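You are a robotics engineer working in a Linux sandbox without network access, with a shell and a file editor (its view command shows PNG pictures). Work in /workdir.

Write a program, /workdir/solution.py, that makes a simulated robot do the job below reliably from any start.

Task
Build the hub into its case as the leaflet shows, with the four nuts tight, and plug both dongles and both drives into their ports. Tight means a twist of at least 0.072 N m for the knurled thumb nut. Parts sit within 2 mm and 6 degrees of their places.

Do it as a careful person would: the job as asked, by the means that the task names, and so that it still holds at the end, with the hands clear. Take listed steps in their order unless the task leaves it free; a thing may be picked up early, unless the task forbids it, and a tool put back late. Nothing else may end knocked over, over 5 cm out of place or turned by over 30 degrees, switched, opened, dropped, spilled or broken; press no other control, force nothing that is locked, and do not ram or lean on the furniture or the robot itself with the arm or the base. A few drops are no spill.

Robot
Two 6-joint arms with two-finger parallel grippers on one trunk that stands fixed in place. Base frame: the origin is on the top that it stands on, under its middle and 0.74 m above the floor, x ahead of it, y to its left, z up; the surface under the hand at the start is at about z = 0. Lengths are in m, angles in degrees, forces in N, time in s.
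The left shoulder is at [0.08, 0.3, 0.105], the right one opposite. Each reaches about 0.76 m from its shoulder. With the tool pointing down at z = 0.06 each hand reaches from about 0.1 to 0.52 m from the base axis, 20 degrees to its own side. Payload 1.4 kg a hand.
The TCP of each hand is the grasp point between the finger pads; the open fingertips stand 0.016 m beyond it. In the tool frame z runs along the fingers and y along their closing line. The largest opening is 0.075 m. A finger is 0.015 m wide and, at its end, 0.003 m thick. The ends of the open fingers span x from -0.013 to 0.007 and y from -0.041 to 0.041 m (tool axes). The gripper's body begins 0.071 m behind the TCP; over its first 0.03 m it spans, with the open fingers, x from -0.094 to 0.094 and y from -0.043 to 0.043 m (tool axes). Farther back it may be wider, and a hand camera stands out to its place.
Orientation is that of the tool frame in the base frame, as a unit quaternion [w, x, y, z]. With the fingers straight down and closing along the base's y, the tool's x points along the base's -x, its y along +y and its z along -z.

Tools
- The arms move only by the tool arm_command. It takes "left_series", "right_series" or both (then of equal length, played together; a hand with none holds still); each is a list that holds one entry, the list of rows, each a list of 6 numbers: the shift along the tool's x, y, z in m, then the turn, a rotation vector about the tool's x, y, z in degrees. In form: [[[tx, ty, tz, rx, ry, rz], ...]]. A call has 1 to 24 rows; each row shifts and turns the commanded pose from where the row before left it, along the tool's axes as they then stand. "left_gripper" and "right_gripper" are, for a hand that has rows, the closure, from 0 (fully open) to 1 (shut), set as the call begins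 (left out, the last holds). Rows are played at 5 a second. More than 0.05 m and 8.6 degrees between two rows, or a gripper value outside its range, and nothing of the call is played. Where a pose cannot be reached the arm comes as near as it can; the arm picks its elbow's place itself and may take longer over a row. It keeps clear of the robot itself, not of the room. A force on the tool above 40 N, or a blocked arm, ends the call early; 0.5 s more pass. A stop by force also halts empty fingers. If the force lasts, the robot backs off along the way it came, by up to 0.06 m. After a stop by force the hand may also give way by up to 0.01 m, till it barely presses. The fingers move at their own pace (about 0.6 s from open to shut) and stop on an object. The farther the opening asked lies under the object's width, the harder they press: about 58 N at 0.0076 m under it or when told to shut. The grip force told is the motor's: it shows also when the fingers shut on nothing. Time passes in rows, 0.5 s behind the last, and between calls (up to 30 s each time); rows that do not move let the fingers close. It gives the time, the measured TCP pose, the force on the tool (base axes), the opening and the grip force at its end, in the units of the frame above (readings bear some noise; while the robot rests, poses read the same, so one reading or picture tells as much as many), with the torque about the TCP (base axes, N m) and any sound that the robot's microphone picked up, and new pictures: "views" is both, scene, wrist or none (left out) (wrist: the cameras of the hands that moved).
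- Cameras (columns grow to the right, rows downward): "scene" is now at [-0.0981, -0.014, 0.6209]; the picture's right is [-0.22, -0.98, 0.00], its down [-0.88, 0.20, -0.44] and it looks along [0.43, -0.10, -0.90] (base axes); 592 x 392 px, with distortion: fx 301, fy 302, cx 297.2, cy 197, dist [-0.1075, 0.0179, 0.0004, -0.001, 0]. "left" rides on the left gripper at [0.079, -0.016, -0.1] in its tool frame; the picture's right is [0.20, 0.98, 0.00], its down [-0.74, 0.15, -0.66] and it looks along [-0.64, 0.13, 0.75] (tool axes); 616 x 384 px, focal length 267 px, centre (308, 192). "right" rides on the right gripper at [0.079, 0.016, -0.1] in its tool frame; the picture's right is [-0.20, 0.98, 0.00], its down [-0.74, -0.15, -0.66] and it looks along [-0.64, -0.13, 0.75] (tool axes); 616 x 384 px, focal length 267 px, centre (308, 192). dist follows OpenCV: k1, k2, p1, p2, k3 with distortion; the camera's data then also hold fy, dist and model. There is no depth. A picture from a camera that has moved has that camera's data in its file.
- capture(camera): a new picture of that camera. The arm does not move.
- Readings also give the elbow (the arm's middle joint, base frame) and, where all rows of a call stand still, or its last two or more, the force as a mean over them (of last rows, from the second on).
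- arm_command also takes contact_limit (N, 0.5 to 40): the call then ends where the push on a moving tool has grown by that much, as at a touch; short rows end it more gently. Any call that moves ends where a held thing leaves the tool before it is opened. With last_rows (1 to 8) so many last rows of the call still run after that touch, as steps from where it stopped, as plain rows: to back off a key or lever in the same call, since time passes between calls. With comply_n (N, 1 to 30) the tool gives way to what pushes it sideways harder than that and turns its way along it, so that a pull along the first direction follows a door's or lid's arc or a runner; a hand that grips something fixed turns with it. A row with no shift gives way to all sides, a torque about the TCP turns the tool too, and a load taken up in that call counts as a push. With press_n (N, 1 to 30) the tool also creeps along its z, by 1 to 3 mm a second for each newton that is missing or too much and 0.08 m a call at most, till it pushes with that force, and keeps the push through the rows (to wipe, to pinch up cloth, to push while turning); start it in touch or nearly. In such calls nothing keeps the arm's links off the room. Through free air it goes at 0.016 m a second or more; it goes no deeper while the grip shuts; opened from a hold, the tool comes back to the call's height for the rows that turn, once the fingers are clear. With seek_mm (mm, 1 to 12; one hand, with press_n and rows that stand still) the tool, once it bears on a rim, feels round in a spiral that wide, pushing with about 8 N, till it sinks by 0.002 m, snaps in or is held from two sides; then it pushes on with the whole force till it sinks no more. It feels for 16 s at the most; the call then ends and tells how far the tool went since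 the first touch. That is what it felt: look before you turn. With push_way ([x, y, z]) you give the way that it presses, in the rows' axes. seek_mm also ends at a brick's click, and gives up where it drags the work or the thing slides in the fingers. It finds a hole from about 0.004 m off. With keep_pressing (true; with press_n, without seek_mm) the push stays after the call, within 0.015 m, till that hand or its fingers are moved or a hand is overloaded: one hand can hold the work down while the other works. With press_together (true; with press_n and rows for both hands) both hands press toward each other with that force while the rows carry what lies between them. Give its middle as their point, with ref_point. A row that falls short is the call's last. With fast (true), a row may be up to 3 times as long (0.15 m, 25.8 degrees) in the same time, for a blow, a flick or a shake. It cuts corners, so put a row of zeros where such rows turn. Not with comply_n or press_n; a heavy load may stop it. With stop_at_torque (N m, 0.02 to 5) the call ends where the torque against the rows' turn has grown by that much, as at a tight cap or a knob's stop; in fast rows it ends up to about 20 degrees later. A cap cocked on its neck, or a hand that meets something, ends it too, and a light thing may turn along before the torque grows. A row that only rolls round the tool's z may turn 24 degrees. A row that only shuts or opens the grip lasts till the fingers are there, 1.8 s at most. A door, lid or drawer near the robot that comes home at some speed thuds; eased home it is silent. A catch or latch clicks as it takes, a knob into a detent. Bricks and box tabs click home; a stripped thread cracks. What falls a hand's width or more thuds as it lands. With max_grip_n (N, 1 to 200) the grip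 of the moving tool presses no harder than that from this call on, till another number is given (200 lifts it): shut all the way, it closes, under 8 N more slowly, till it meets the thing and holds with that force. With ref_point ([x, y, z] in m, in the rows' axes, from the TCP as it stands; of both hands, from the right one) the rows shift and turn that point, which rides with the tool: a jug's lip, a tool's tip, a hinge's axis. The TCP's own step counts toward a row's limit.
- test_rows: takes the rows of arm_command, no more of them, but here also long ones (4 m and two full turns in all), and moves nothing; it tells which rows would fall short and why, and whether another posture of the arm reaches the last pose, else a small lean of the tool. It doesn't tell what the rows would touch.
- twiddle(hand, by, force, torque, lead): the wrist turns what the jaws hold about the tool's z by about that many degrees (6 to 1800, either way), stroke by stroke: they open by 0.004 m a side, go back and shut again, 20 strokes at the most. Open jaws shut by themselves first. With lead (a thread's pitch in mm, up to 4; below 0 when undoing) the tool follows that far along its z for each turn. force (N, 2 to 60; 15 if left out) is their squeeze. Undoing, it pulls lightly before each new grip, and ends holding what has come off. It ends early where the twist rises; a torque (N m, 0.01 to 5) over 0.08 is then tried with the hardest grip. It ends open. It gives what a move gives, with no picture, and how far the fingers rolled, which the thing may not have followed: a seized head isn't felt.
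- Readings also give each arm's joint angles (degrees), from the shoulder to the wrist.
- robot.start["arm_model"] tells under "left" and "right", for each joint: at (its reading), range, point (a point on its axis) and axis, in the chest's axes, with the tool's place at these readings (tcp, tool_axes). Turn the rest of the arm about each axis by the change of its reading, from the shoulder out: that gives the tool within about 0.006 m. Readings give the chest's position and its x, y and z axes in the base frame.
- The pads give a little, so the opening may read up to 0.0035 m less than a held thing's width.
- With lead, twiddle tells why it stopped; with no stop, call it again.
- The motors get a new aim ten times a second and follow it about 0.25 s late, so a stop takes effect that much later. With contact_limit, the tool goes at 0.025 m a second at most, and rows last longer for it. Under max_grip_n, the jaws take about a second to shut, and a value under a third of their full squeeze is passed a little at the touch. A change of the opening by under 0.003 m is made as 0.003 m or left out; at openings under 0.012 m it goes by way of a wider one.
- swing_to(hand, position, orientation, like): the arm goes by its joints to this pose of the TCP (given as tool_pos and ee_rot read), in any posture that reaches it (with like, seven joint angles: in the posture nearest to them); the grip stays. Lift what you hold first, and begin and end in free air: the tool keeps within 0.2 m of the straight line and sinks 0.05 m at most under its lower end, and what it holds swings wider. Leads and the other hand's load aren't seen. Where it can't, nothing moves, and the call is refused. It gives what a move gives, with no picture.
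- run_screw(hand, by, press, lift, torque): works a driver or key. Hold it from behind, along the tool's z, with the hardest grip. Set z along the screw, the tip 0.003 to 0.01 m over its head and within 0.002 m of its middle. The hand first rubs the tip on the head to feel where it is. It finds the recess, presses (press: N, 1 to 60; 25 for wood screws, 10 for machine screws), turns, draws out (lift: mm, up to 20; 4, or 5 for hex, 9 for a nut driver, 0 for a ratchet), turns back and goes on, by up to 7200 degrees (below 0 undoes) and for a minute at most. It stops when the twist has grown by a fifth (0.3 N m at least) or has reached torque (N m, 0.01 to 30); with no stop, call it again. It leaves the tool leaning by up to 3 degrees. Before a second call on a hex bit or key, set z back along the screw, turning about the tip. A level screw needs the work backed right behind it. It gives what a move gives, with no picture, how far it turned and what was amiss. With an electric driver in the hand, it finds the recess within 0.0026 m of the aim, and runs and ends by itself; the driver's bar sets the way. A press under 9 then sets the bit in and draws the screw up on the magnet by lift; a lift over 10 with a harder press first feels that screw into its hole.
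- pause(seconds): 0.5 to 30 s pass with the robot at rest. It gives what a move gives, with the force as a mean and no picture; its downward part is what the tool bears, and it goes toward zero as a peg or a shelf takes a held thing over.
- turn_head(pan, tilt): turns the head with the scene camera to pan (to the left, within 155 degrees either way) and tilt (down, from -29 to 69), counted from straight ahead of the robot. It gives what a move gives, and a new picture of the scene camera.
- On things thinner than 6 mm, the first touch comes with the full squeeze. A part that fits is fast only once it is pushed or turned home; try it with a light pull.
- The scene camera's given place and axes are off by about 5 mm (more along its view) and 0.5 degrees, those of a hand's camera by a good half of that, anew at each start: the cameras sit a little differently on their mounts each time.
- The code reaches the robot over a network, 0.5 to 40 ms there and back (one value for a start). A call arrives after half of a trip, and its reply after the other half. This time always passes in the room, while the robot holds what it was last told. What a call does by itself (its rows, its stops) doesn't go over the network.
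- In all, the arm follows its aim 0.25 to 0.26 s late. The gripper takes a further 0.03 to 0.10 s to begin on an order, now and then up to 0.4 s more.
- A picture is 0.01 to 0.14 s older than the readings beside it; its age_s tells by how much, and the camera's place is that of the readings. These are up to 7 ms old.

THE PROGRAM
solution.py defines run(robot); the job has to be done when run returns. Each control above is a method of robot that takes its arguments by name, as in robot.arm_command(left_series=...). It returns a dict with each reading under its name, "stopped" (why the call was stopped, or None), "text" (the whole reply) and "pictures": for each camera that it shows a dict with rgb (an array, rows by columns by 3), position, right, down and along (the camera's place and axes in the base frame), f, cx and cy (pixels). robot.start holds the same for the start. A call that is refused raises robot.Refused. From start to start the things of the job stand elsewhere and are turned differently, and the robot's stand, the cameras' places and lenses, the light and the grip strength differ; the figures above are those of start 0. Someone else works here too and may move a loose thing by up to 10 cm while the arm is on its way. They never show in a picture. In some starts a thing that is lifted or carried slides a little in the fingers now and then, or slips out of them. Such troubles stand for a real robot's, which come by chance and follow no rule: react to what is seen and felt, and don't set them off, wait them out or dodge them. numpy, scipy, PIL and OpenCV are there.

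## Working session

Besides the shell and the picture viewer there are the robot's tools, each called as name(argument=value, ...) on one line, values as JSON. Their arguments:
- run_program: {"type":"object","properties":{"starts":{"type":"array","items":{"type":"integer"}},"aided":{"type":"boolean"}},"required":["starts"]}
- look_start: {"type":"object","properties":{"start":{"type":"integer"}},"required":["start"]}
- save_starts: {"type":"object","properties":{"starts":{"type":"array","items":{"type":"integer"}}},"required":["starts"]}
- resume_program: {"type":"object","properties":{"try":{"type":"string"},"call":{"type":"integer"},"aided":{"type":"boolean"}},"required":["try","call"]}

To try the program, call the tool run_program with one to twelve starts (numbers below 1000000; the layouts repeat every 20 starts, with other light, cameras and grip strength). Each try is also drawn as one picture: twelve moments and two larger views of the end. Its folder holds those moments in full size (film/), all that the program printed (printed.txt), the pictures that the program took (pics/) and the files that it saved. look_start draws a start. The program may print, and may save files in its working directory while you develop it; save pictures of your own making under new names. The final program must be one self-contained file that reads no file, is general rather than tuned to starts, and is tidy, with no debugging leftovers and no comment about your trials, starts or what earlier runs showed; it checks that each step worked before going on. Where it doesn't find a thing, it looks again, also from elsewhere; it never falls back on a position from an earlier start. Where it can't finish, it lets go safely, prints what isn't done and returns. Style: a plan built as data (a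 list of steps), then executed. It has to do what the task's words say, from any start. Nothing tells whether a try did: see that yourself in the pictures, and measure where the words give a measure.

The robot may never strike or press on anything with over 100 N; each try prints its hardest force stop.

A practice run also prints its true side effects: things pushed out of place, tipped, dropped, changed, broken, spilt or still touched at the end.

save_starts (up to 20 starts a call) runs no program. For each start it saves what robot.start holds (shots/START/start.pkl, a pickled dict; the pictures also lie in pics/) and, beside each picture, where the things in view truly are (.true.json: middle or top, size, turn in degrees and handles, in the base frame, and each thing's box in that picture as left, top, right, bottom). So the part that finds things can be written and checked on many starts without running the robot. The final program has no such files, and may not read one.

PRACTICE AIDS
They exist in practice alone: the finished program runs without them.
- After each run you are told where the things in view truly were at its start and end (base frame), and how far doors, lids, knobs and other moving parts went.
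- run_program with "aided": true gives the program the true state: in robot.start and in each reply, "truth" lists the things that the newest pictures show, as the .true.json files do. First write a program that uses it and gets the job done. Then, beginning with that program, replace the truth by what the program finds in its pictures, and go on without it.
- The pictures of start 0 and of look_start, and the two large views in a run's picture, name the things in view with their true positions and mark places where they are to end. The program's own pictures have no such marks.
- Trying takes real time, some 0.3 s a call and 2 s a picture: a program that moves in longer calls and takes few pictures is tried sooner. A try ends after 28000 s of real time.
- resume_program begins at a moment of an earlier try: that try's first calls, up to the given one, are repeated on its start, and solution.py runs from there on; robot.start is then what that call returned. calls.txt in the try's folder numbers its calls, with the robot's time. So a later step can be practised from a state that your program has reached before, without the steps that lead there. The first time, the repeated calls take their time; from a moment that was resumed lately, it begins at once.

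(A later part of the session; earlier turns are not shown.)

```bash
cd /workdir && ls && wc -l src/*.py && cat dev/build.sh && cat src/70_skills.py
```

```text
__pycache__
dev
old
pics
runs
shots
solution.py
src
start0
   92 src/00_head.py
   72 src/10_solids.py
  105 src/20_kit.py
  238 src/30_view.py
  314 src/40_arm.py
  200 src/50_bench.py
  168 src/60_moves.py
  159 src/65_find.py
  400 src/70_skills.py
   31 src/90_run.py
 1779 total
#!/bin/bash
# dev/build.sh [final | extra dev files ...]
cd /workdir
if [ "$1" = final ]; then cat src/*.py > solution.py; else cat src/*.py dev/harness.py "$@" > solution.py; fi
python -m py_compile solution.py && wc -l solution.py
# ---------------------------------------------------------------- handling parts


class Handler(Finder):
    """Takes parts, carries them and lays them down."""

    def check_load(self, arm, view, touching=None):
        """Corrects how the part sits in the jaws. Along `touching` (world axes) its place is known from a touch."""
        part, spreads = arm.load, [np.diag([0.4, 0.15, 0.4, 0, 1, 0]), np.diag([2, 0.2, 2, 0, 6, 0])]
        if touching is not None:
            way = touching @ arm.pose[:3, :3]
            for spread in spreads:
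                spread[:3, 0], spread[:3, 2] = 3 * spread[0, 0] * unit(np.cross((0, 1, 0), way)), 0.2 * way
        fits = []
        for spread in spreads:
            fits.append(Fit(view, view.bodies, [part], {part: along_axes(part.pose, spread)}, search=(1.5, 1), spacing=1.5))
            fits[-1].undo()
        fit = fits[int(fits[1].share > fits[0].share + 0.15)]
        fit.put(fit.values * (fit.share > 0.3))
        return fit

    def pick(self, move):
        arm, part, pegged = move.arm, move.part, is_pegged(move.part)
        rise = apply(part.pose, part.kind.points)[:, 2].max() - lowest(part.pose @ move.grasp, FINGER_POINTS) + 3
        self.travel(arm, arm.eased(shift(z=[rise + 5]) @ part.pose @ move.grasp)[0], width=move.width + 2 * GAP)
        fit = locate(self.look(arm), part, (3, 3, 0, 0, 0, 9), [part.kind.dim])
        if not fit.holds and len(fit.good) > 15:
            self.lose(part, part.pose[:3, 3])
            raise Trouble(f'the {part.kind.name} is not where it was')
        goal = part.pose @ move.grasp
        arm.settle(arm.eased(shift(z=[rise]) @ goal)[0], within=1.5)
        if not arm.settle(goal, within=1.0) and part.kind.is_round:
            raise Trouble(f'the hand does not get down to the {part.kind.name}')
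        arm.grip(move.width - part.kind.squeeze)
        if arm.squeeze < 4 or not move.width - 4.5 < arm.width < np.ptp(apply(inv(move.grasp), part.kind.points)[:, 1]) + 1:
            self.lose(part, part.pose[:3, 3])
            raise Trouble(f'the jaws did not close on the {part.kind.name}')
        self.loose.remove(part)
        part.hold(inv(move.grasp))
        arm.load = part
        # Pressed on its support, the part is at a known height, and so one picture tells how it sits in the jaws.
        arm.follow([shift(z=-3) @ goal] * 2, pace=2)
        view = self.look(arm, strained=True)
        part.pose = twist(twist_of(arm.mount @ inv(view.pose) @ goal) * (1, 0, 1, 0, 1, 0)) @ part.pose
        self.check_load(arm, view, touching=UP)
        if pegged:
            self.pull_off(arm, goal)
        arm.follow(arm.eased(shift(z=[7.5, 16]) @ goal), pace=4)
        if np.linalg.norm((part.pose - inv(move.grasp))[:3, 3]) > 4:
            raise Trouble(f'the {part.kind.name} sits badly in the jaws')

    def pull_off(self, arm, goal):
        """Lifts a spacer from its peg. One that binds would drag the board along, so it is twisted till it comes."""
        for angle in (20, -25, 30, -20, 25, -30):
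            arm.follow(arm.eased(shift(z=[7.5, 7.5]) @ goal), pace=2.5)
            miss = arm.miss(goal)
            if miss[2] < -3.5:
                return
            say('   binds', miss, arm.force)
            arm.follow(arm.eased(frame(pos=2 * miss * (1, 1, 0)) @ goal @ spin(z=[0, angle, -angle, 0])), pace=3)
        arm.follow([goal] * 2, pace=3)
        self.lose(arm.load, goal[:3, 3])
        self.let_go(arm)
        raise Trouble('the spacer does not come off its peg')

    def let_go(self, arm):
        arm.load = None
        arm.grip(arm.width + 2 * GAP)

    def rise(self, arm):
        arm.follow(arm.eased(shift(z=[7, 14, 20]) @ arm.pose), pace=7)

    def put_down(self, move):
        arm, kind = move.arm, move.part.kind
        goal = move.goal @ move.grasp
        self.travel(arm, arm.eased(shift(z=[10]) @ goal)[0])
        self.check_load(arm, self.look(arm))
        under = min(lowest(goal @ arm.load.pose, kind.points), lowest(goal, FINGER_POINTS))
        arm.settle(shift(z=MAT + 4 - under) @ goal, within=2)
        arm.follow([shift(z=MAT - 1.5 - under) @ goal] * 2, pace=2)
        self.loose.append(at_rest(kind, arm.pose @ arm.load.pose))
        self.let_go(arm)
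        self.rise(arm)

    def free_spots(self, part):
        """Places on the mat with room for the fingers; first those that both arms reach well."""
        spots = triple(*grid(np.arange(-125, 126, 25), np.arange(-200, 201, 25), MAT))
        spots = spots[np.all(np.abs(spots[:, :2]) < BOARD - 0.6 * part.kind.radius - 15, axis=1)]
        spots = spots[self.terrain(22, without=part).room(frame(pos=spots), np.zeros((1, 3))) > -1]
        return spots[np.argsort(np.max([np.linalg.norm(spots - arm.foot, axis=1) for arm in self.arms], 0))][:40:2]

    def lay_aside(self, part, picks):
        """The move that lays a part on the mat in one of these grasps."""
        planner = Planner(self, part)
        for spot in self.free_spots(part) if picks else []:
            for move in planner.to_ground(part, spot, picks):
                return move
        raise Trouble(f'no hand can move the {part.kind.name}')

    def dislodge(self, part):
        """Gets a part out of a corner in which no proper grasp fits, and looks how it has come to lie."""
        try:
            move = self.lay_aside(part, list(Planner(self, part).picks(part, CRAMPED)))
        except Trouble:
            self.lose(part, part.pose[:3, 3])
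            raise
        self.pick(move)
        self.put_down(move)
        self.lose(self.loose[-1], move.goal[:3, 3])
        self.search()

    def fetch(self, kind, seat, way, back, liking):
        """Takes a part of this kind in a grasp that suits its seat, by way of the mat if there is none as it lies."""
        seating = CASE @ seat, back * way, liking
        for _ in range(6):
            parts = self.find(kind)
            move = best_of(Planner(self, part).to_seat(part, *seating) for part in parts)
            if move:
                self.pick(move)
                move.way = way
                return move
            moves = (Planner(self, part).stopover(part, self.free_spots(part), *seating) for part in parts)
            move = next(filter(None, moves), None)
            if move:
                self.pick(move)
                self.put_down(move)
            else:
                self.dislodge(parts[0])
        raise Trouble(f'the {kind.name} does not come to lie so that it can be taken')

    def clear_hands(self):
        """Takes the hands off whatever they touch; what they still hold is laid on the mat."""
        for arm in self.arms:
            if arm.has_lost_load:
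                self.lose(arm.load, apply(arm.pose, TIP))
                arm.load = None
        for arm in sorted(self.arms, key=lambda arm: arm.load is None):
            if not arm.parked:
                arm.press(arm.pose, 0 * UP)
                if arm.load and arm.load.kind.front:
                    # A plug is drawn back first; if it stays in its port, it is left there.
                    clear = frame(pos=-14 * (arm.pose @ arm.load.pose)[:3, 0]) @ arm.pose
                    arm.follow([clear] * 2, pace=3)
                    if np.linalg.norm(arm.miss(clear)) > 9:
                        arm.load = None
                if not arm.load and arm.squeeze > 4 and arm.width > 2:
                    self.let_go(arm)
                self.rise(arm)
        for arm in self.arms:
            if arm.load:
                self.put_down(self.lay_aside(arm.load, [(arm, arm.width, inv(arm.load.pose)[None], np.zeros(1))]))


# ---------------------------------------------------------------- fitting parts

# How far beside the aim each further peck goes: across the jaws' closing line, and along it.
PECKS = np.vstack([np.zeros((3, 2)), ring(1.05, count=6)[[0, 3, 1, 4, 2, 5]], (0, 0), ring(2, count=10)[[0, 5, 1, 6, 4, 9, 2, 7, 3, 8]]])
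STROKE = -7.5 * np.arange(30)   # the turns that a nut goes through in one grip
CONE = 1.8                      # how far a nut sinks on a post's tip before it is turned
PITCH, TURNS = 0.5, 9           # a nut's thread, and the turns within which it must get tight
TWIST = 0.11                    # N m; a nut is turned till it takes that much more than when it ran free, three times running
SOCKET = 9.5                    # how far a plug goes in
# The rising pushes (N) on a plug, each with how far it is past the port's rim by then if it is in line.
PUSHES = [(4, 0.5), (7, 1.2), (10, 1.9), (12.5, 2.6), (15, 3.9)]
BRACE = 18                      # N with which the other hand holds the board down during the harder ones
ATTEMPTS = 7


def outward(tools):
    """Merit of tool poses whose camera looks away from the case's middle, and so sees the held part against the mat."""
    return 3 * np.minimum((unit(tools[:, :2, 3] - CASE[:2, 3]) * -tools[:, :2, 0]).sum(1), 0.5)


def mouth_of(kind, seat):
    """How high over its seat a part meets the tips of the posts."""
    return POST_TIP - seat[2, 3] + kind.heights[0]


def sweep(arm, poses):
    """Through how many of the poses in a row the arm can go."""
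    return np.minimum.accumulate(arm.leeway(poses).min(1) > 0).sum()


class Worker(Handler):
    """Puts parts in their places."""

    def __init__(self, robot):
        super().__init__(robot)
        self.threaded, self.twists = None, []   # the move of a nut that is on its post, and its twist every 30 degrees
        self.rim = 0.0                          # the least depth at which the plug in hand has been stopped

    def seat_of(self, move, back=0.0):
        return self.case.pose @ inv(CASE) @ frame(pos=np.multiply.outer(back, move.way)) @ move.goal

    def aim(self, move, back):
        """The tool's pose that holds the part that far back from its seat."""
        return self.seat_of(move, back) @ inv(move.part.pose)

    def line_ups(self, move, mouth):
        """Lines the part up where it begins to enter, `mouth` back from its seat, again and again with small side steps."""
        arm = move.arm
        for across, along in PECKS[:7] if move.part.kind.is_round else PECKS:
            arm.follow([self.aim(move, mouth + 5)], pace=3)
            view = self.look(arm)
            if not view.placed:
                raise Trouble('the case is not where it was')
            self.check_load(arm, view)
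            jaws = arm.pose[:3, 1]
            aside = frame(pos=along * jaws + across * np.cross(move.way, jaws))
            arm.approach(aside @ self.aim(move, mouth + 3), 5 * move.way)
            say('   peck', across, along)
            yield aside
        raise Trouble(f'the {move.part.kind.name} does not go in')

    def slip_on(self, move, mouth, depth, lead=0.0):
        """Pecks at the posts with the part till it goes on. One with a `lead` goes on only that far, as a picture has to tell."""
        arm, part = move.arm, move.part
        self.travel(arm, arm.eased(self.aim(move, [mouth + 9]))[0])
        for aside in self.line_ups(move, mouth):
            for further in (0, 5):
                arm.follow([aside @ self.aim(move, mouth - depth - further)] * 2, pace=1.5)
                miss = arm.miss(self.aim(move, mouth))
                say('   pecked', miss, arm.force)
                if not lead and miss[2] > min(5.5, mouth - 2) and np.linalg.norm(miss[:2]) < 2.5:
                    return
                if lead or not part.kind.is_round or not 2.5 < miss[2] < 5.5:
                    break
            if miss[2] < 5 and part.kind.is_round:
                view = self.look(arm, strained=True)
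                self.check_load(arm, view)
                tool = view.pose @ inv(arm.mount)
                placed = tool @ part.pose
                off = (self.seat_of(move, mouth - lead) - placed)[:3, 3]
                say('   blocked', off, np.cross(unit((placed - view.pose)[:3, 3]), off))
                if lead and np.linalg.norm(np.cross(unit((placed - view.pose)[:3, 3]), off)) < 0.55:
                    part.pose = inv(tool) @ frame(pos=off) @ placed
                    return
                part.pose = inv(tool) @ shift(z=off[2] + lead - 0.3) @ placed
                self.check_load(arm, view, touching=UP)

    def stack(self, kind, seat):
        """Slips a spacer or a plate over the posts and down to its seat."""
        mouth = mouth_of(kind, seat)
        move = self.fetch(kind, seat, UP, mouth + 4, lambda arm, tools: kind.is_round * outward(tools) - 0.08 * np.abs(tilt_of(tools) - 12))
        self.slip_on(move, mouth, min(9, mouth + 2))
        move.arm.follow([self.aim(move, -0.5)] * 2, pace=3)
        say('   down', move.arm.miss(self.aim(move, 0)), move.arm.force)
        self.let_go(move.arm)

    def stroke(self, move, height, hold):
        """Turns the nut as far as the wrist allows or till it is tight, opens the jaws, and tells whether it is tight."""
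        arm, twists = move.arm, self.twists
        poses = self.seat_of(move, height) @ spin(z=STROKE) @ hold
        for last in range(4, max(sweep(arm, poses) - 1, 5), 4):
            arm.follow(poses[last - 3:last + 1])
            twists.append(arm.twisting)
            if len(twists) > 20 and np.mean(twists[-3:]) > np.median(twists) + TWIST:
                say('   tight', np.median(twists), np.array(twists[-9:]) - np.median(twists), len(twists))
                self.let_go(arm)
                return True
        self.let_go(arm)
        arm.follow(shift(z=1) @ poses[last::-1])
        return False

    def screw(self, kind, seat):
        """Sets a nut on its post and turns it down, stroke by stroke, till the twist has risen enough."""
        def liking(arm, tools):
            roll = arm.sign * arm.joints_for(tools)[:, 5]
            turned = CASE @ seat @ spin(z=-60) @ inv(CASE @ seat) @ tools
            fine = (np.abs(tilt_of(tools)) < 6) & (roll > 45) & (arm.leeway(turned).min(1) > 0)
            return np.where(fine, -np.abs(tilt_of(tools)) - 0.05 * np.abs(roll - 100), -np.inf)

        mouth = mouth_of(kind, seat)
        if not self.threaded:
            move = self.fetch(kind, seat, UP, mouth + 2, liking)
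            self.slip_on(move, mouth, 6, lead=CONE)
            self.threaded, self.twists, move.arm.load = move, [], None
            self.stroke(move, mouth - CONE - 2, inv(move.part.pose))
        move, arm, enough = self.threaded, self.threaded.arm, len(self.twists) + 12 * TURNS
        nut = Part(kind, self.seat_of(move, mouth))
        holds = inv(nut.pose) @ grasps(nut, *grid(YAWS, (0, 2.5, 5)))
        hold = max(holds, key=lambda hold: sweep(arm, nut.pose @ spin(z=STROKE) @ hold) - abs(tilt_of(hold)))
        say('   hold', sweep(arm, nut.pose @ spin(z=STROKE) @ hold), tilt_of(hold), len(self.twists))
        self.travel(arm, arm.eased(self.seat_of(move, [mouth + 8]) @ hold)[0], width=move.width + 2 * GAP)
        while len(self.twists) < enough:
            height = max(mouth - CONE - PITCH * len(self.twists) / 12, 0.3)
            self.look(arm)
            arm.settle(self.seat_of(move, height) @ hold, within=1.2)
            arm.grip(move.width - 9)
            if arm.width < move.width - 4:
                self.threaded = None
                self.lose(move.part, CASE[:3, 3])
                raise Trouble('the nut has fallen off its post')
            if self.stroke(move, height, hold):
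                self.threaded = None
                return
        raise Trouble('the nut does not get tight')

    def brace(self, arm):
        """Presses the board down near the edge on the arm's own side, so that a push does not slide it."""
        x, y, yaws, tilts = grid(np.arange(-120, 121, 30), (170, 200), (-30, 0, 30), (0, 15))
        tools = shift(x, y * arm.sign, MAT) @ attitude(yaws, tilts) @ frame(pos=-TIP)
        merits = Planner(self, None).rate(arm, shift(z=2) @ tools, 20) + 0.05 * y - 0.01 * np.abs(x)
        arm.parked, goal = False, tools[merits.argmax()]
        self.fly(arm, shift(z=15) @ goal, width=0)
        arm.follow([shift(z=-2) @ goal] * 2, pace=2.5)
        arm.press(goal, -BRACE * UP)

    def push_home(self, move, aside):
        """Pushes a plug ever harder while it gives, till it snaps home. A share of the push goes down, so that the case does not tip."""
        arm, mouth = move.arm, self.aim(move, SOCKET)
        arm.follow([aside @ self.aim(move, SOCKET - 3)] * 2, pace=1.5)
        depth, depths = arm.miss(mouth) @ move.way, []
        for force, least in PUSHES:
            if force > 8 and not arm.mate.push.any():
                self.brace(arm.mate)
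            arm.press(aside @ self.aim(move, max(SOCKET - depth - 2, 2)), -force * (move.way + 0.17 * UP))
            depth = arm.miss(mouth) @ move.way
            depths.append(depth)
            self.rim = np.clip(depth, -1.5, self.rim)
            if 'snap' in arm.heard or depth < self.rim + least or np.linalg.norm(arm.miss(mouth) - depth * move.way) > 3.2:
                break
        say('   pushed', np.array(depths), twist_of(inv(self.seat_of(move, SOCKET)) @ arm.pose @ move.part.pose), arm.heard)

    def draw_back(self, move):
        """Takes a plug that has not snapped home straight out of the port again."""
        arm, clear = move.arm, self.aim(move, SOCKET + 3)
        for pull in (0, 3):
            if arm.miss(clear) @ move.way > 2:
                arm.press(frame(pos=move.way * (arm.miss(clear) @ move.way)) @ arm.pose, pull * move.way)
        arm.relax()

    def plug_in(self, kind, seat):
        """Pushes a plug into its port with the hand on that side, while the other one holds the board."""
        def liking(arm, tools):
            return -0.03 * np.abs(tilt_of(tools) - 25) - (0 if arm.sign * seat[1, 3] > 0 else np.inf)

        move = self.fetch(kind, seat, -seat[:3, 0], SOCKET + 9, liking)
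        arm, self.rim = move.arm, 0.3
        arm.heard = arm.mate.heard = ''
        self.travel(arm, self.aim(move, SOCKET + 9))
        for aside in self.line_ups(move, SOCKET):
            with contextlib.suppress(Trouble):
                self.push_home(move, aside)
            for each in (arm, arm.mate):
                each.unsettle(1.0 * (not arm.mate.parked))
                each.relax()
            if 'snap' in arm.heard + arm.mate.heard:
                break
            self.draw_back(move)
        arm.load = None

    def confirm(self, kind, seat):
        """Tells by pictures whether a part is at its seat; if so, it counts to the case from then on."""
        place = (CASE @ seat)[:3, 3]
        nearest = min(self.arms, key=lambda arm: np.linalg.norm(apply(arm.pose, TIP) - place))
        for view in itertools.chain([self.look(nearest)], self.tour(place[None], np.ones(1), 4)):
            part = Part(kind, self.case.pose @ seat)
            fit = locate(view, part, (0.3, 2, 0.5, 0, 0, 0) if kind.front else (0.4, 0.4, 2, 0, 0, 1), [kind.dim])
            off = np.linalg.norm((part.pose - self.case.pose @ seat)[:3, 3])
            say('   confirm', fit.share, len(fit.good), (part.pose - self.case.pose @ seat)[:3, 3])
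            if fit.holds and off < 2:
                self.case.solids = self.case.solids + [solid.moved(seat) for solid in kind.solids]
                return True
        self.lose(part, place)
        return False

    def carry_out(self, skill, kind, seat):
        """Does one step of the plan, and begins again from where things are if something goes wrong."""
        self.failed, fitted, trouble = [], False, None
        for _ in range(ATTEMPTS):
            try:
                if trouble and not fitted:
                    self.clear_hands()
                    self.search()
                if not fitted:
                    getattr(self, skill)(kind, seat)
                    fitted = True
                self.clear_hands()
                if self.confirm(kind, seat):
                    return
                fitted, trouble = False, Trouble(f'the {kind.name} is not at its seat')
            except Trouble as latest:
                trouble = latest
                self.failed.append(self.attempted)
            say('RETRY', trouble)
        raise trouble

    def prepare(self):
        for arm in self.arms:
            self.get_bearings(arm)
        self.search()

    def finish(self):
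        """Leaves the hands empty and clear of the work, as far as they can move."""
        for action in [self.clear_hands] + [functools.partial(self.park, arm) for arm in self.arms]:
            try:
                action()
            except (Trouble, self.robot.Refused) as trouble:
                print(f'While clearing the hands: {trouble}.')
```

```bash
cd /workdir && cat src/40_arm.py src/50_bench.py
```

```text
# ---------------------------------------------------------------- the arms

FINGER = np.array([[5.51, -0.05, 14.74], [5.84, 2.75, 15.34], [-5.05, 0, 14.92], [-4, 2, 13.5], [7.37, 0.04, 0.27],
                   [6.07, 7.63, -12.47], [-27.69, 0.68, -9.97], [-23.23, 1.76, -9.16], [-17.54, 0, 1.23],
                   [7.09, 2.94, -48.03], [6.24, 23.02, -49.59], [-62.79, 2.95, -49.22], [-62, 10, -50]])
TIP = np.array([0, 0, 15.2])        # the point between the fingertips
OPEN = 75.0
LEEWAY = 1.5                        # kept from the joints' limits
FINGERS = {s: [Solid(FINGER[:9] * (1, s, 1), BLACK), Solid(FINGER[[4, 5, 6, 7, 9, 10, 11, 12]] * (1, s, 1), BLACK),
               box((-60, 9), (-12 * s, 28 * s), (-80, -46), BLACK, sharp=False)] for s in SIGNS}
FINGER_POINTS = np.vstack([FINGERS[1][0].dotted(2), FINGERS[1][1].dotted(5)])
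PALM_POINTS = np.vstack([triple(*grid(np.linspace(-94, 94, 20), np.linspace(-43, 43, 10), -71)),
                         triple(*grid((-94, 104), np.linspace(-43, 43, 6), (-85, -100, -125))),
                         [(x, y, z) for x, y in ring(60, count=12) for z in (-130, -165, -200)]])
BULGES = np.array([(-30, 0, -80, 147), (60, 0, -100, 109), (-60, 0, 20, 147)])     # points on the hand, and the room they need


def fingers(width):
    return [Body(FINGERS[s], shift(y=s * width / 2), held=True) for s in SIGNS]


def hand_points(width):
    """Points on the hand in the tool frame, to check where it has room."""
    finger = FINGER_POINTS + (0, width / 2, 0)
    return np.vstack([finger, finger * (1, -1, 1), PALM_POINTS])


def attitude(yaw, tilt):
    """The tool's turn with level jaws: its camera looks along `yaw`, and its fingers lean that way by `tilt`."""
    return spin(z=yaw) @ spin(y=180 - np.asarray(tilt))


class Chain:
    """An arm's six joints as the robot describes them, in its base frame."""

    def __init__(self, start, side):
        model, chest = start['arm_model'][side], np.array(start['chest position'])
        self.real = np.flatnonzero(np.any(model['axis'], axis=1))
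        self.at, self.range, points, axes = (np.array(model[key], float)[self.real] for key in ('at', 'range', 'point', 'axis'))
        self.points, self.axes = 1000 * (points + chest), unit(axes)
        self.tool = frame(Rotation.from_matrix(np.transpose(model['tool_axes'])).as_matrix(), 1000 * (model['tcp'] + chest))
        self.wrist = self.points[5] + self.axes[5] * ((self.points[4] - self.points[5]) @ self.axes[5])
        self.screws = np.zeros((6, 4, 4))
        self.screws[:, :3, :3] = np.cross(np.eye(3), self.axes[:, None])
        self.screws[:, :3, 3] = np.cross(self.points, self.axes)

    def joint(self, index, change):
        change, screw = np.radians(change)[..., None, None], self.screws[index]
        return np.eye(4) + np.sin(change) * screw + (1 - np.cos(change)) * (screw @ screw)

    def links(self, joints):
        return list(itertools.accumulate((self.joint(k, joints[..., k] - self.at[k]) for k in range(6)), np.matmul))

    def pose(self, joints):
        return self.links(joints)[5] @ self.tool

    def solve(self, poses):
        """The joint angles for tool poses, elbow up. Beyond its reach the elbow's angle runs out of range."""
        (foot, shoulder, elbow, cuff), (upright, across, _, _, side, roll) = self.points[:4], self.axes
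        moved = poses @ inv(self.tool)
        swing = angle_about(upright, self.wrist - foot, apply(moved, self.wrist) - foot)
        moved = self.joint(0, -swing) @ moved
        pointing = moved[..., :3, :3] @ roll
        way = np.sign(across @ np.cross(side, roll))
        wave = way * np.degrees(np.arcsin(np.clip(pointing @ across, -1, 1)) - np.arcsin(roll @ across))
        waved = self.joint(4, wave)[..., :3, :3]
        pitch = angle_about(across, waved @ roll, pointing)
        pitched = self.joint(3, pitch)[..., :3, :3]
        rolled = angle_about(roll, side, np.swapaxes(pitched @ waved, -1, -2) @ moved[..., :3, :3] @ side)
        span = apply(moved, self.wrist) - pitched @ (self.wrist - cuff) - shoulder
        upper, fore = elbow - shoulder, cuff - elbow
        cosine = ((span ** 2).sum(-1) - upper @ upper - fore @ fore) / (2 * np.sqrt((upper @ upper) * (fore @ fore)))
        bend = np.degrees(np.arccos(np.clip(cosine, -1, 1))) - angle_about(across, upper, fore)
        lift = angle_about(across, upper + self.joint(2, bend)[..., :3, :3] @ fore, span)
        return self.at + np.stack([swing, lift, bend - 100 * np.maximum(cosine - 1, 0), pitch - lift - bend, wave, rolled], -1)

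    def torques(self, joints, force):
        """The torques (N m) on the joints from the arm's own weight, and from a force on the fingertips."""
        links = self.links(joints)
        points = np.array([apply(link, point) for link, point in zip(links, self.points)])
        axes = np.array([link[:3, :3] @ axis for link, axis in zip(links, self.axes)])
        centres = np.vstack([(points[:4] + points[1:5]) / 2, points[5], apply(links[5] @ self.tool, (10, 0, -95))])
        carried = np.triu(np.tile((0, 1.5, 1.0, 0.47, 0.4, 0.75), (6, 1)))
        levers = np.array([carried @ centres - carried.sum(1)[:, None] * points, apply(links[5] @ self.tool, TIP) - points])
        return (np.cross(levers, np.array([-9.81 * UP, force])[:, None]) * axes).sum(-1) / 1000


class Arm:
    """An arm whose true pose is kept from its readings and from errors that are learnt from its pictures."""

    # The errors: pose of the foot, joint offsets, sag for each N m, pose of the tool, and passing joint errors.
    FOOT, OFFSET, SAG, TOOL, PASSING = slice(0, 6), slice(6, 12), slice(12, 18), slice(18, 24), slice(24, 30)
    USUAL = np.r_[0, 0, 0, 0, -0.8, 0, np.zeros(6), 0, 0.05, 0, 0.45, 0.6, 0, np.zeros(12)]
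    SPREAD = np.r_[12, 12, 6, 0.6, 0.6, 1, 1, 1.2, 1, 3, 2.5, 4, 0, 0.05, 0.08, 0.15, 0.2, 0,
                   0.7, 0.7, 0.7, 0.2, 0.2, 0.2, 0.06, 0.03, 0.03, 0.05, 0.05, 0.05]
    PLAY = np.array([0.12, 0, 0, 0, 0.05, 0.04])
    GIVE = np.degrees(1 / np.array([80, 80, 80, 10, 10, 10]))   # of each joint's motor, for each N m
    PICTURE_NOISE = np.diag([0.15, 0.15, 0.15, 0.05, 0.05, 0.05]) ** 2

    def __init__(self, robot, side, base):
        self.robot, self.side, self.base = robot, side, base
        self.sign = 1 if side == 'left' else -1
        self.chain = Chain(robot.start, side)
        self.errors, self.doubt = self.USUAL.copy(), np.diag(self.SPREAD ** 2)
        self.joints, self.slack = self.chain.at, np.zeros(6)
        self.mate, self.load, self.parked, self.asked_width, self.heard = None, None, False, OPEN, ''
        self.take(robot.start)
        self.restart()
        self.mount = inv(self.read) @ View(robot.start['pictures'][side]).given

    def take(self, reply):
        w, x, y, z = reply[f'{self.side}_ee_rot']
        self.read = frame(Rotation.from_quat([x, y, z, w]).as_matrix(), 1000 * np.array(reply[f'{self.side}_tool_pos']))
        self.width, self.squeeze = 1000 * reply[f'{self.side}_grip_width'], reply[f'{self.side}_finger_force']
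        self.force, self.torque = (self.base[:3, :3] @ reply[f'{self.side}_wrist_{name}'] for name in ('force', 'torque'))
        joints = self.chain.solve(self.read)
        change, self.joints = joints - self.joints, joints
        self.slack = np.clip(self.slack - change, -self.PLAY, self.PLAY)
        kept = np.ones(len(self.errors))
        kept[self.PASSING] = np.exp(-np.abs(change) / 0.5)
        self.errors = self.errors * kept
        self.doubt = self.doubt * np.outer(kept, kept) + np.diag((1 - kept ** 2) * self.SPREAD ** 2)
        return reply

    def torques(self, joints):
        return self.chain.torques(joints, -self.push @ self.base[:3, :3])

    def misreading(self, joints, errors):
        """The true pose is the first of these poses, times the read one, times the second."""
        bent = joints + self.slack + errors[..., self.OFFSET] + errors[..., self.PASSING] + errors[..., self.SAG] * self.torques(joints).sum(0)
        foot = frame(pos=self.chain.points[0])
        return (self.base @ foot @ twist(errors[..., self.FOOT]) @ inv(foot),
                inv(self.chain.pose(joints)) @ self.chain.pose(bent) @ twist(errors[..., self.TOOL]))

    @property
    def pose(self):
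        before, after = self.misreading(self.joints, self.errors)
        return before @ self.read @ after

    @property
    def foot(self):
        return apply(self.base, self.chain.points[0])

    def command_for(self, pose):
        """What to ask of the robot so that the tool comes to this pose and exerts its `push` there."""
        joints = self.joints_for(pose)
        for _ in range(2):
            before, after = self.misreading(joints, self.errors)
            reading = inv(before) @ pose @ inv(after)
            joints = self.chain.solve(reading)
        return self.chain.pose(joints - self.GIVE * self.torques(joints)[1])

    def joints_for(self, poses):
        before, _ = self.misreading(self.joints, self.errors)
        bent = self.errors[self.OFFSET] + self.errors[self.SAG] * self.torques(self.joints).sum(0)
        return self.chain.solve(inv(before) @ poses @ inv(twist(self.errors[self.TOOL]))) - bent

    def between(self, goal, shares):
        """Poses on the way to the goal: the fingertips go round the arm's foot, and the hand turns as the joints would turn it."""
        ends = np.array([self.pose, goal])
        first, last = self.joints_for(ends)
        turned = self.chain.pose(first + np.outer(shares, last - first))
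        fixes = twist_of(inv(self.base @ turned[[0, -1]]) @ ends)
        turned = self.base @ turned @ twist(fixes[0] + np.outer(shares, fixes[1] - fixes[0]))
        tips = apply(ends, TIP) - self.foot
        first, last = np.c_[heading(tips), np.linalg.norm(tips[:, :2], axis=1), tips[:, 2]]
        angles, radii, heights = (first + np.outer(shares, last - first)).T
        return frame(turned[:, :3, :3], self.foot + (spin(z=angles) @ shift(radii, 0, heights))[:, :3, 3]) @ frame(pos=-TIP)

    def eased(self, poses):
        """The poses, rolled back and leant outward about the fingertips as far as the arm needs to reach them."""
        rolls, tips = self.joints_for(poses)[:, 5], apply(poses, TIP)
        excess = rolls - np.clip(rolls, *(self.chain.range[5] + (3, -3)))
        poses = poses @ spin(z=-excess * (self.chain.axes[5] @ self.chain.tool[:3, 2]))
        step = frame(turn(1.5 * unit(np.cross(tips - self.foot, UP))), tips) @ frame(pos=-tips)
        for _ in range(40):
            short = self.leeway(poses)[:, 2:4].min(1) < LEEWAY
            if not short.any():
                break
            poses[short] = step[short] @ poses[short]
        return poses

    def leeway(self, poses):
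        """How far each joint stays from its limits at these poses and, last, the hand from its own shoulder and the other one."""
        joints = self.joints_for(poses)
        limits = np.minimum(joints - self.chain.range[:, 0] - (0, 0, 12, 0, 8, 2), self.chain.range[:, 1] - joints - (0, 0, 15, 0, 8, 2))
        away = apply(poses, BULGES[:, :3]) - self.foot
        away[..., 2] = np.maximum(away[..., 2] - 36, 0)
        apart = (apply(poses, np.outer((0, -130, -260), UP)) - self.mate.foot)[..., :2]
        return np.c_[limits, (np.linalg.norm(away, axis=-1) - BULGES[:, 3]).min(-1) / 2, (np.linalg.norm(apart, axis=-1).min(-1) - 135) / 10]

    def camera_spread(self):
        """How far the camera may be off (the root of its covariance), and how the errors go with that."""
        before, after = self.misreading(self.joints, self.errors + 0.01 * np.eye(len(self.errors)))
        slopes = twist_of(inv(self.pose @ self.mount) @ before @ self.read @ after @ self.mount) / 0.01
        spread = np.linalg.cholesky(slopes.T @ self.doubt @ slopes + self.PICTURE_NOISE)
        return spread, self.doubt @ slopes @ np.linalg.inv(spread).T

    def learn(self, fit):
        """Takes in a fit in which this arm's view was the first free thing."""
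        gain = self.camera_spread()[1]
        self.errors = self.errors + gain @ fit.values[:6]
        self.doubt = self.doubt - gain @ (np.eye(6) - fit.covariance[:6, :6]) @ gain.T

    def unsettle(self, distance, strained=False):
        """Allows for the board having slid that far, and for the arm being bent by a push."""
        self.doubt[self.FOOT, self.FOOT] += np.diag([distance, distance, 0, 0, 0, distance / 5]) ** 2
        self.doubt[self.PASSING, self.PASSING] += strained * np.diag([0.15, 0.15, 0.15, 0.4, 0.4, 0.4]) ** 2

    def capture(self):
        return View(self.robot.capture(camera=self.side)['pictures'][self.side], self.pose @ self.mount, self.mount)

    def find_mount(self):
        """Finds where the camera sits on the hand from the outlines of the fingers at three openings."""
        backdrop = Body([box((-900, 100), (-900, 900), (60, 61), TABLE, sharp=False)])
        spread = (2, 2, 4, 0.2, 0.2, 0.2)
        for width, reaches in ((OPEN, (14, 9, 5, 3, 2)), (12, (4, 3, 2)), (40, (3, 2))):
            self.grip(width)
            view, pair = self.capture(), [Body(finger.solids, finger.pose) for finger in fingers(self.width)]
            view.pose = self.mount
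            fit = Fit(view, pair + [backdrop], pair, {view: spread}, reaches, gap=2)
            self.mount, spread = view.pose, fit.roots[0] @ np.linalg.cholesky(fit.covariance)

    def play(self, rows, width=None):
        request = {f'{self.side}_series': [(np.array(rows) * (0.001, 0.001, 0.001, 1, 1, 1)).tolist()]}
        if width is not None:
            self.asked_width = float(np.clip(width, 0, OPEN))
            request[f'{self.side}_gripper'] = 1 - self.asked_width / OPEN
        reply = self.take(self.robot.arm_command(**request))
        self.heard += str(reply.get('heard', ''))
        for row in rows:
            self.command = self.command @ twist(row)
        cut_short = reply['stopped'] or any('reach' in key or 'would meet' in key for key in reply)
        if cut_short:
            self.restart()
            self.mate.take(reply)
            if np.linalg.norm(self.mate.force) < 6:
                self.mate.restart()
        if self.has_lost_load:
            raise Trouble(f'the {self.load.kind.name} has slipped out of the fingers')
        if cut_short:
            raise Trouble(f'the {self.side} arm did not get through')

    @property
    def has_lost_load(self):
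        return self.load is not None and self.squeeze < 2 and self.width < self.asked_width + 1.5

    @property
    def twisting(self):
        """How hard (N m) the hand twists clockwise, as seen from above: the mean of its reading and of what the wrist's lag tells."""
        lag = self.sign * (self.joints - self.chain.solve(self.command))[5]
        return (self.torque[2] + lag / self.GIVE[5]) / 2

    def restart(self):
        """Counts further moves from where the hand is."""
        self.command, self.trim, self.push = self.read, np.zeros(3), np.zeros(3)

    def follow(self, poses, pace=25.0, width=None):
        """Moves through the poses, by `pace` in a row at most and in the steps of 0.1 mm that the robot takes."""
        rows, command = [], self.command
        for pose in poses:
            wanted = self.command_for(frame(pos=self.trim) @ pose)
            change = twist_of(inv(command) @ wanted)
            for left in range(int(max(np.linalg.norm(change[:3]) / pace, np.linalg.norm(change[3:]) / 8)) + 1, 0, -1):
                rows.append(np.round(twist_of(inv(command) @ wanted) / left, 1))
                command = command @ twist(rows[-1])
        for first in range(0, len(rows), 24):
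            self.play(rows[first:first + 24], width)

    def miss(self, goal):
        """How far the fingertips are from where the goal puts them."""
        return apply(goal, TIP) - apply(self.pose, TIP)

    def approach(self, goal, back, across=0.45, tries=4):
        """Comes to the goal from `back` till it ends in line with it: coming the same way, the joints lag the same."""
        way = unit(back)
        for gain in (0.9, 0.7, 0.5, 0.5, 0.5)[:tries]:
            self.follow([frame(pos=back) @ goal] * 2 + [goal] * 2, pace=2.5)
            miss = self.miss(goal)
            along = miss @ way
            if np.linalg.norm(miss - along * way) < across and abs(along) < 2:
                return
            miss, along = np.clip(miss, -3, 3), np.clip(along, -3, 3)
            self.trim = self.trim + gain * (miss - np.clip(along, -0.8, 0.8) * way)

    def settle(self, goal, within=0.7):
        """Goes to a pose nearby and shakes the friction out of the joints, lest the hand jump later. Tells whether the way was free."""
        trim = self.trim
        for _ in range(3):
            self.follow([goal, *shift(z=[2.6, -2.2, 1.8, -1.4, 1, -0.6, 0.3, 0]) @ goal], pace=5)
            miss = self.miss(goal)
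            self.trim = self.trim + 0.8 * miss
            if np.linalg.norm(miss) < within:
                break
        free = np.linalg.norm(miss) < 3
        if not free:
            self.trim = trim
        return free

    def press(self, goal, force):
        """Makes for the goal, and pushes with the force (N, world axes) besides."""
        self.push = force
        self.follow([goal] * 2, pace=2.5)

    def relax(self):
        """Ends a push, if there is one."""
        if self.push.any():
            with contextlib.suppress(Trouble):
                self.press(self.pose, 0 * UP)

    def grip(self, width):
        self.play([np.zeros(6)], width)


# ---------------------------------------------------------------- the bench


class Terrain:
    """The height of what stands on the bench, on a 1 mm grid, with everything widened by a margin."""

    CORNER, SIZE = np.array([-450, -650]), np.array([800, 1300])

    def __init__(self, bodies, margin):
        self.heights = np.zeros(self.SIZE[::-1], np.float32)
        pieces = [apply(body.pose, solid.points) for body in bodies for solid in body.solids]
        for points in sorted(pieces, key=lambda points: points[:, 2].max()):
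            outline = cv2.convexHull(np.round(8 * (points[:, :2] - self.CORNER)).astype(np.int32))
            cv2.fillConvexPoly(self.heights, outline, points[:, 2].max(), shift=3)
            cv2.polylines(self.heights, [outline], True, points[:, 2].max(), round(2 * margin), shift=3)
        leaflet = 1.37 * (np.arange(self.SIZE[0]) + self.CORNER[0] - BOARD[0] - 15 + margin)
        np.maximum(self.heights, leaflet.astype(np.float32), out=self.heights)

    def room(self, poses, points):
        """For each pose, how high the lowest of the points stays above what is under it."""
        if len(poses) > 200:
            return np.concatenate([self.room(some, points) for some in np.array_split(poses, len(poses) // 100)])
        placed = apply(poses, points)
        cells = np.clip(placed[..., :2] - self.CORNER + 0.5, 0, self.SIZE - 1).astype(int)
        return (placed[..., 2] - self.heights[cells[..., 1], cells[..., 0]]).min(-1)


def ground_at(point):
    return np.where(np.all(np.abs(point[..., :2]) < BOARD, axis=-1), MAT, 0.0)


class Bench:
    """What is known of the board, the parts and the arms; it looks, and moves the arms through free air."""

    def __init__(self, robot):
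        self.robot = robot
        self.table = Body([box((-2000, 2000), (-2000, 2000), (-9, 0), TABLE, sharp=False)])
        self.board, self.case = make_board(), make_case()
        self.loose = [Part(kind, pose) for kind, pose in STANDS]
        self.attempted, self.failed = None, []      # the tool's latest goal, and those at which something went wrong
        self.dice = np.random.default_rng(1)
        base = self.find_base()
        self.arms = [Arm(robot, side, base) for side in ('left', 'right')]
        self.arms[1].mate, self.arms[0].mate = self.arms
        self.plates = Body([box((15, 106), (195 * b, 410 * b), (0, 4), BLACK, sharp=False) for b in SIGNS], base)

    def find_base(self):
        """Where the robot stands in the world frame, from the green mat as the scene camera sees it."""
        turned = (self.robot.turn_head(pan=pan, tilt=62) for pan in (0, 25, -25))
        for reply in itertools.chain([self.robot.start], turned):
            view, marks = View(reply['pictures']['scene']), [self.board, self.case]
            tones = tone(cv2.GaussianBlur(view.rgb, (0, 0), 1))
            green = np.all((tones - np.median(tones, axis=(0, 1)))[..., 1:] < (-0.13, 0), axis=-1)
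            _, labels, stats, _ = cv2.connectedComponentsWithStats(np.uint8(green))
            places = view.on_level(np.indices(view.size).T, MAT)[..., :2].astype(np.float32)
            for label in 1 + np.argsort(-stats[1:, cv2.CC_STAT_AREA])[:3]:
                middle, _, angle = cv2.minAreaRect(places[labels == label])
                view.pose = inv(shift(*middle) @ spin(z=(angle + 45) % 90 - 45)) @ view.given
                if Fit(view, [self.table] + marks, marks, {view: (5, 5, 8, 0.4, 0.4, 1)}, (6, 4, 3, 2), gap=1).share > 0.4:
                    base = view.pose @ inv(view.given)
                    level = spin(z=heading(base[:3, 0]))
                    return frame(level[:3, :3], -apply(level, inv(base)[:3, 3]) * (1, 1, 0))
        raise Trouble('the board is not in view')

    def bodies(self, arm):
        return [self.table, self.plates, self.board, self.case] + self.loose + fingers(arm.width) + [arm.load] * bool(arm.load)

    def terrain(self, margin, without=None, mast=58):
        """The kit, the robot's mast, and room for whatever lies on the table further out."""
        mast = Body([prism(ring(mast, count=12), 0, 900, BLACK)], self.arms[0].base)
        aside = Body([box((-200, 300), (b * near, b * 700), (0, height), TABLE) for b in SIGNS for near, height in ((295, 65), (460, 145))])
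        board = Body([box(*np.outer(BOARD - inset, SIGNS), (0, top), WOOD) for inset, top in ((0, 8), (1.5, 9.5))] + self.board.solids[1:])
        return Terrain([self.plates, board, self.case, mast, aside] + [part for part in self.loose if part is not without], margin)

    def guard(self, margin):
        """The room about the case that the gripper's body keeps out of."""
        return Terrain([Body(self.case.solids, shift(z=8) @ self.case.pose)], margin)

    def look(self, arm, strained=False):
        """Takes a picture with the hand's camera, and corrects by it where the case is and, unless it is strained, the arm."""
        view = arm.capture()
        view.bodies = self.bodies(arm)
        marks = [self.board, self.case] + [part for part in self.loose if part.kind not in (NUT, LONG, HUB)]
        usual, tries = arm.doubt, []
        for slid in (1.5 * strained, 6, 25):    # how far the board may have slid
            arm.doubt = usual.copy()
            arm.unsettle(slid, strained)
            spread = arm.camera_spread()[0]
            sharp = np.linalg.norm(spread.T * (1, 1, 1, 3, 3, 3)) < 2.5
            self.case.pose = CASE
            fit = Fit(view, view.bodies, marks, {view: spread, self.case: (0.4, 0.4, 0, 0, 0, 0.7)}, search=() if sharp else (4, 2, 1))
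            fit.undo()
            tries.append((fit.share - 0.08 * len(tries), fit, arm.doubt))
            if fit.share > 0.62 or len(fit.good) < 250:
                break
        _, fit, arm.doubt = max(tries, key=lambda each: each[0])
        view.placed = fit.share > 0.4
        fit.put(fit.values * view.placed)
        if view.placed and not strained:
            arm.learn(fit)
        else:
            arm.doubt = usual
        return view

    def travel(self, arm, goal, width=None):
        """Takes the hand up, over all that is in its way, and down to the goal. The other hand makes way."""
        if not arm.mate.parked:
            self.park(arm.mate)
        arm.parked, self.attempted = False, goal
        self.fly(arm, goal, width)

    def park(self, arm):
        self.fly(arm, frame(pos=arm.foot * (1, 1, 0)) @ spin(z=40 * arm.sign) @ shift(250, 0, 190) @ attitude(0, 25))
        arm.parked = True

    def route(self, arm, goal, points):
        """Poses that lead over all that is in the way; if the mast is, they swing out from it."""
        terrain, guard = self.terrain(8, mast=46), self.guard(17)
        count = int(max(np.linalg.norm(arm.miss(goal)) / 20, np.abs(arm.joints_for(goal) - arm.joints).max() / 6)) + 2
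        for detour in (0, 3, 6):
            swing = np.pad(np.full(count, 20.0 * detour), detour, 'linear_ramp')
            poses = shift(x=swing) @ arm.between(goal, np.pad(np.linspace(0, 1, count), detour, 'edge'))
            outward = 2 * np.maximum(6 - arm.leeway(poses[1:-1])[:, 6:7], 0) * unit((poses[1:-1, :3, 3] - arm.foot) * (1, 1, 0))
            poses[1:-1, :3, 3] += outward
            for _ in range(2):
                heights = apply(poses, TIP)[:, 2]
                lacking = np.maximum(0, 8 - np.minimum(terrain.room(poses, points), guard.room(poses, PALM_POINTS) + 8))
                lacking[[0, -1]] *= lacking[[0, -1]] < 250
                wanted = heights + lacking
                wanted = np.max([wanted, np.r_[wanted[1:], 0], np.r_[0, wanted[:-1]]], 0)
                wanted = np.minimum(np.maximum.accumulate(wanted), np.maximum.accumulate(wanted[::-1])[::-1])
                if wanted.max() > 250:
                    break
                poses = arm.eased(shift(z=wanted - heights) @ poses)
            else:
                return [poses[0], *poses, poses[-1], goal]
        raise Trouble('there is no way for the hand')

    def fly(self, arm, goal, width=None):
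        """Goes to the goal by its route. The jaws take the new width only once they are clear of everything."""
        changes = width is not None and abs(width - arm.width) > 1
        widths = np.linspace(arm.width, width, 3) if changes else [arm.width]
        points = np.vstack([hand_points(each) for each in widths])
        if arm.load:
            points = np.vstack([points, apply(arm.load.pose, arm.load.kind.points)])
        poses = np.array(self.route(arm, goal, points))
        try:
            if changes:
                arm.follow(poses[:1])
            arm.follow(poses[int(changes):], width=width)
        except Trouble:
            if not arm.has_lost_load:
                arm.follow(poses[np.linalg.norm(arm.miss(poses), axis=1).argmin()::-1][1:5])
            raise
        off = twist_of(inv(arm.read) @ arm.command)
        if np.linalg.norm(off[:3]) > 5 or np.linalg.norm(off[3:]) > 1.2:
            arm.restart()

    def viewpoints(self, arm, spots, lowest):
        """Poses over the bench that the arm can take, how well each shows each of the spots, and from what direction."""
        low, high = np.maximum(spots[:, :2].min(0) - 120, (-230, -300)), np.minimum(spots[:, :2].max(0) + 120, (170, 300))
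        x, y, z, yaw, tilt, roll = self.dice.uniform((*low, lowest, -180, -40, -20), (*high, 135, 180, 30, 20), (4000, 6)).T
        poses = shift(x, y, z) @ attitude(yaw, tilt) @ spin(x=roll) @ frame(pos=-TIP)
        poses = poses[arm.leeway(poses).min(1) > 6]
        poses = poses[self.terrain(25).room(poses, hand_points(0)[::5]) > 25]
        cameras = poses @ arm.mount
        seen, lines = apply(inv(cameras), spots), unit(cameras[:, None, :3, 3] - spots)
        across, down = np.moveaxis(seen[..., :2] / np.maximum(seen[..., 2:], 1), -1, 0)
        free = (np.abs(across) < 1.05) & (np.abs(down) < 0.65) & (np.abs(across) > 0.8 * down + 0.25)
        nearness = np.interp(np.linalg.norm(seen, axis=-1), (110, 240, 380), (1.4, 0.7, 0))
        return poses, free * np.clip((lines[..., 2] - 0.45) / 0.3, 0, 1) * nearness, lines

    def tour(self, spots, interest, count, lowest=35):
        """Views from one place after another, each of which shows much of the spots, and from a new side."""
        options = {arm: self.viewpoints(arm, spots, lowest) for arm in self.arms}
        for _ in range(count):
            gains = {arm: worth @ interest * (0.6 if arm.parked else 1) for arm, (_, worth, _) in options.items()}
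            arm = max(gains, key=lambda arm: gains[arm].max(initial=-1))
            pose, shown, line = (field[gains[arm].argmax()].copy() for field in options[arm])
            for _, worth, lines in options.values():
                worth *= 1 - np.minimum(shown / 0.6, 1) * (0.75 + 0.24 * np.exp(4 * ((lines * line).sum(-1) - 1)))
            with contextlib.suppress(Trouble):
                self.travel(arm, pose, width=0)
                yield self.look(arm)

    def get_bearings(self, arm):
        """Learns the arm's errors from the board's middle, seen from several sides."""
        arm.find_mount()
        poses, worth, _ = self.viewpoints(arm, triple(*grid(np.linspace(-60, 60, 4), np.linspace(-140, 140, 7), 20)), 105)
        worth, joints, placed = worth.mean(1), arm.joints_for(poses), 0
        for _ in range(7):
            best = worth.argmax()
            self.travel(arm, poses[best], width=0)
            placed += self.look(arm).placed
            if placed == 4:
                return
            worth *= np.clip(np.linalg.norm((joints - joints[best]) / (40, 60, 60, 40, 40, 120), axis=1), 0, 1)
        raise Trouble(f'the {arm.side} hand does not find the board')
```

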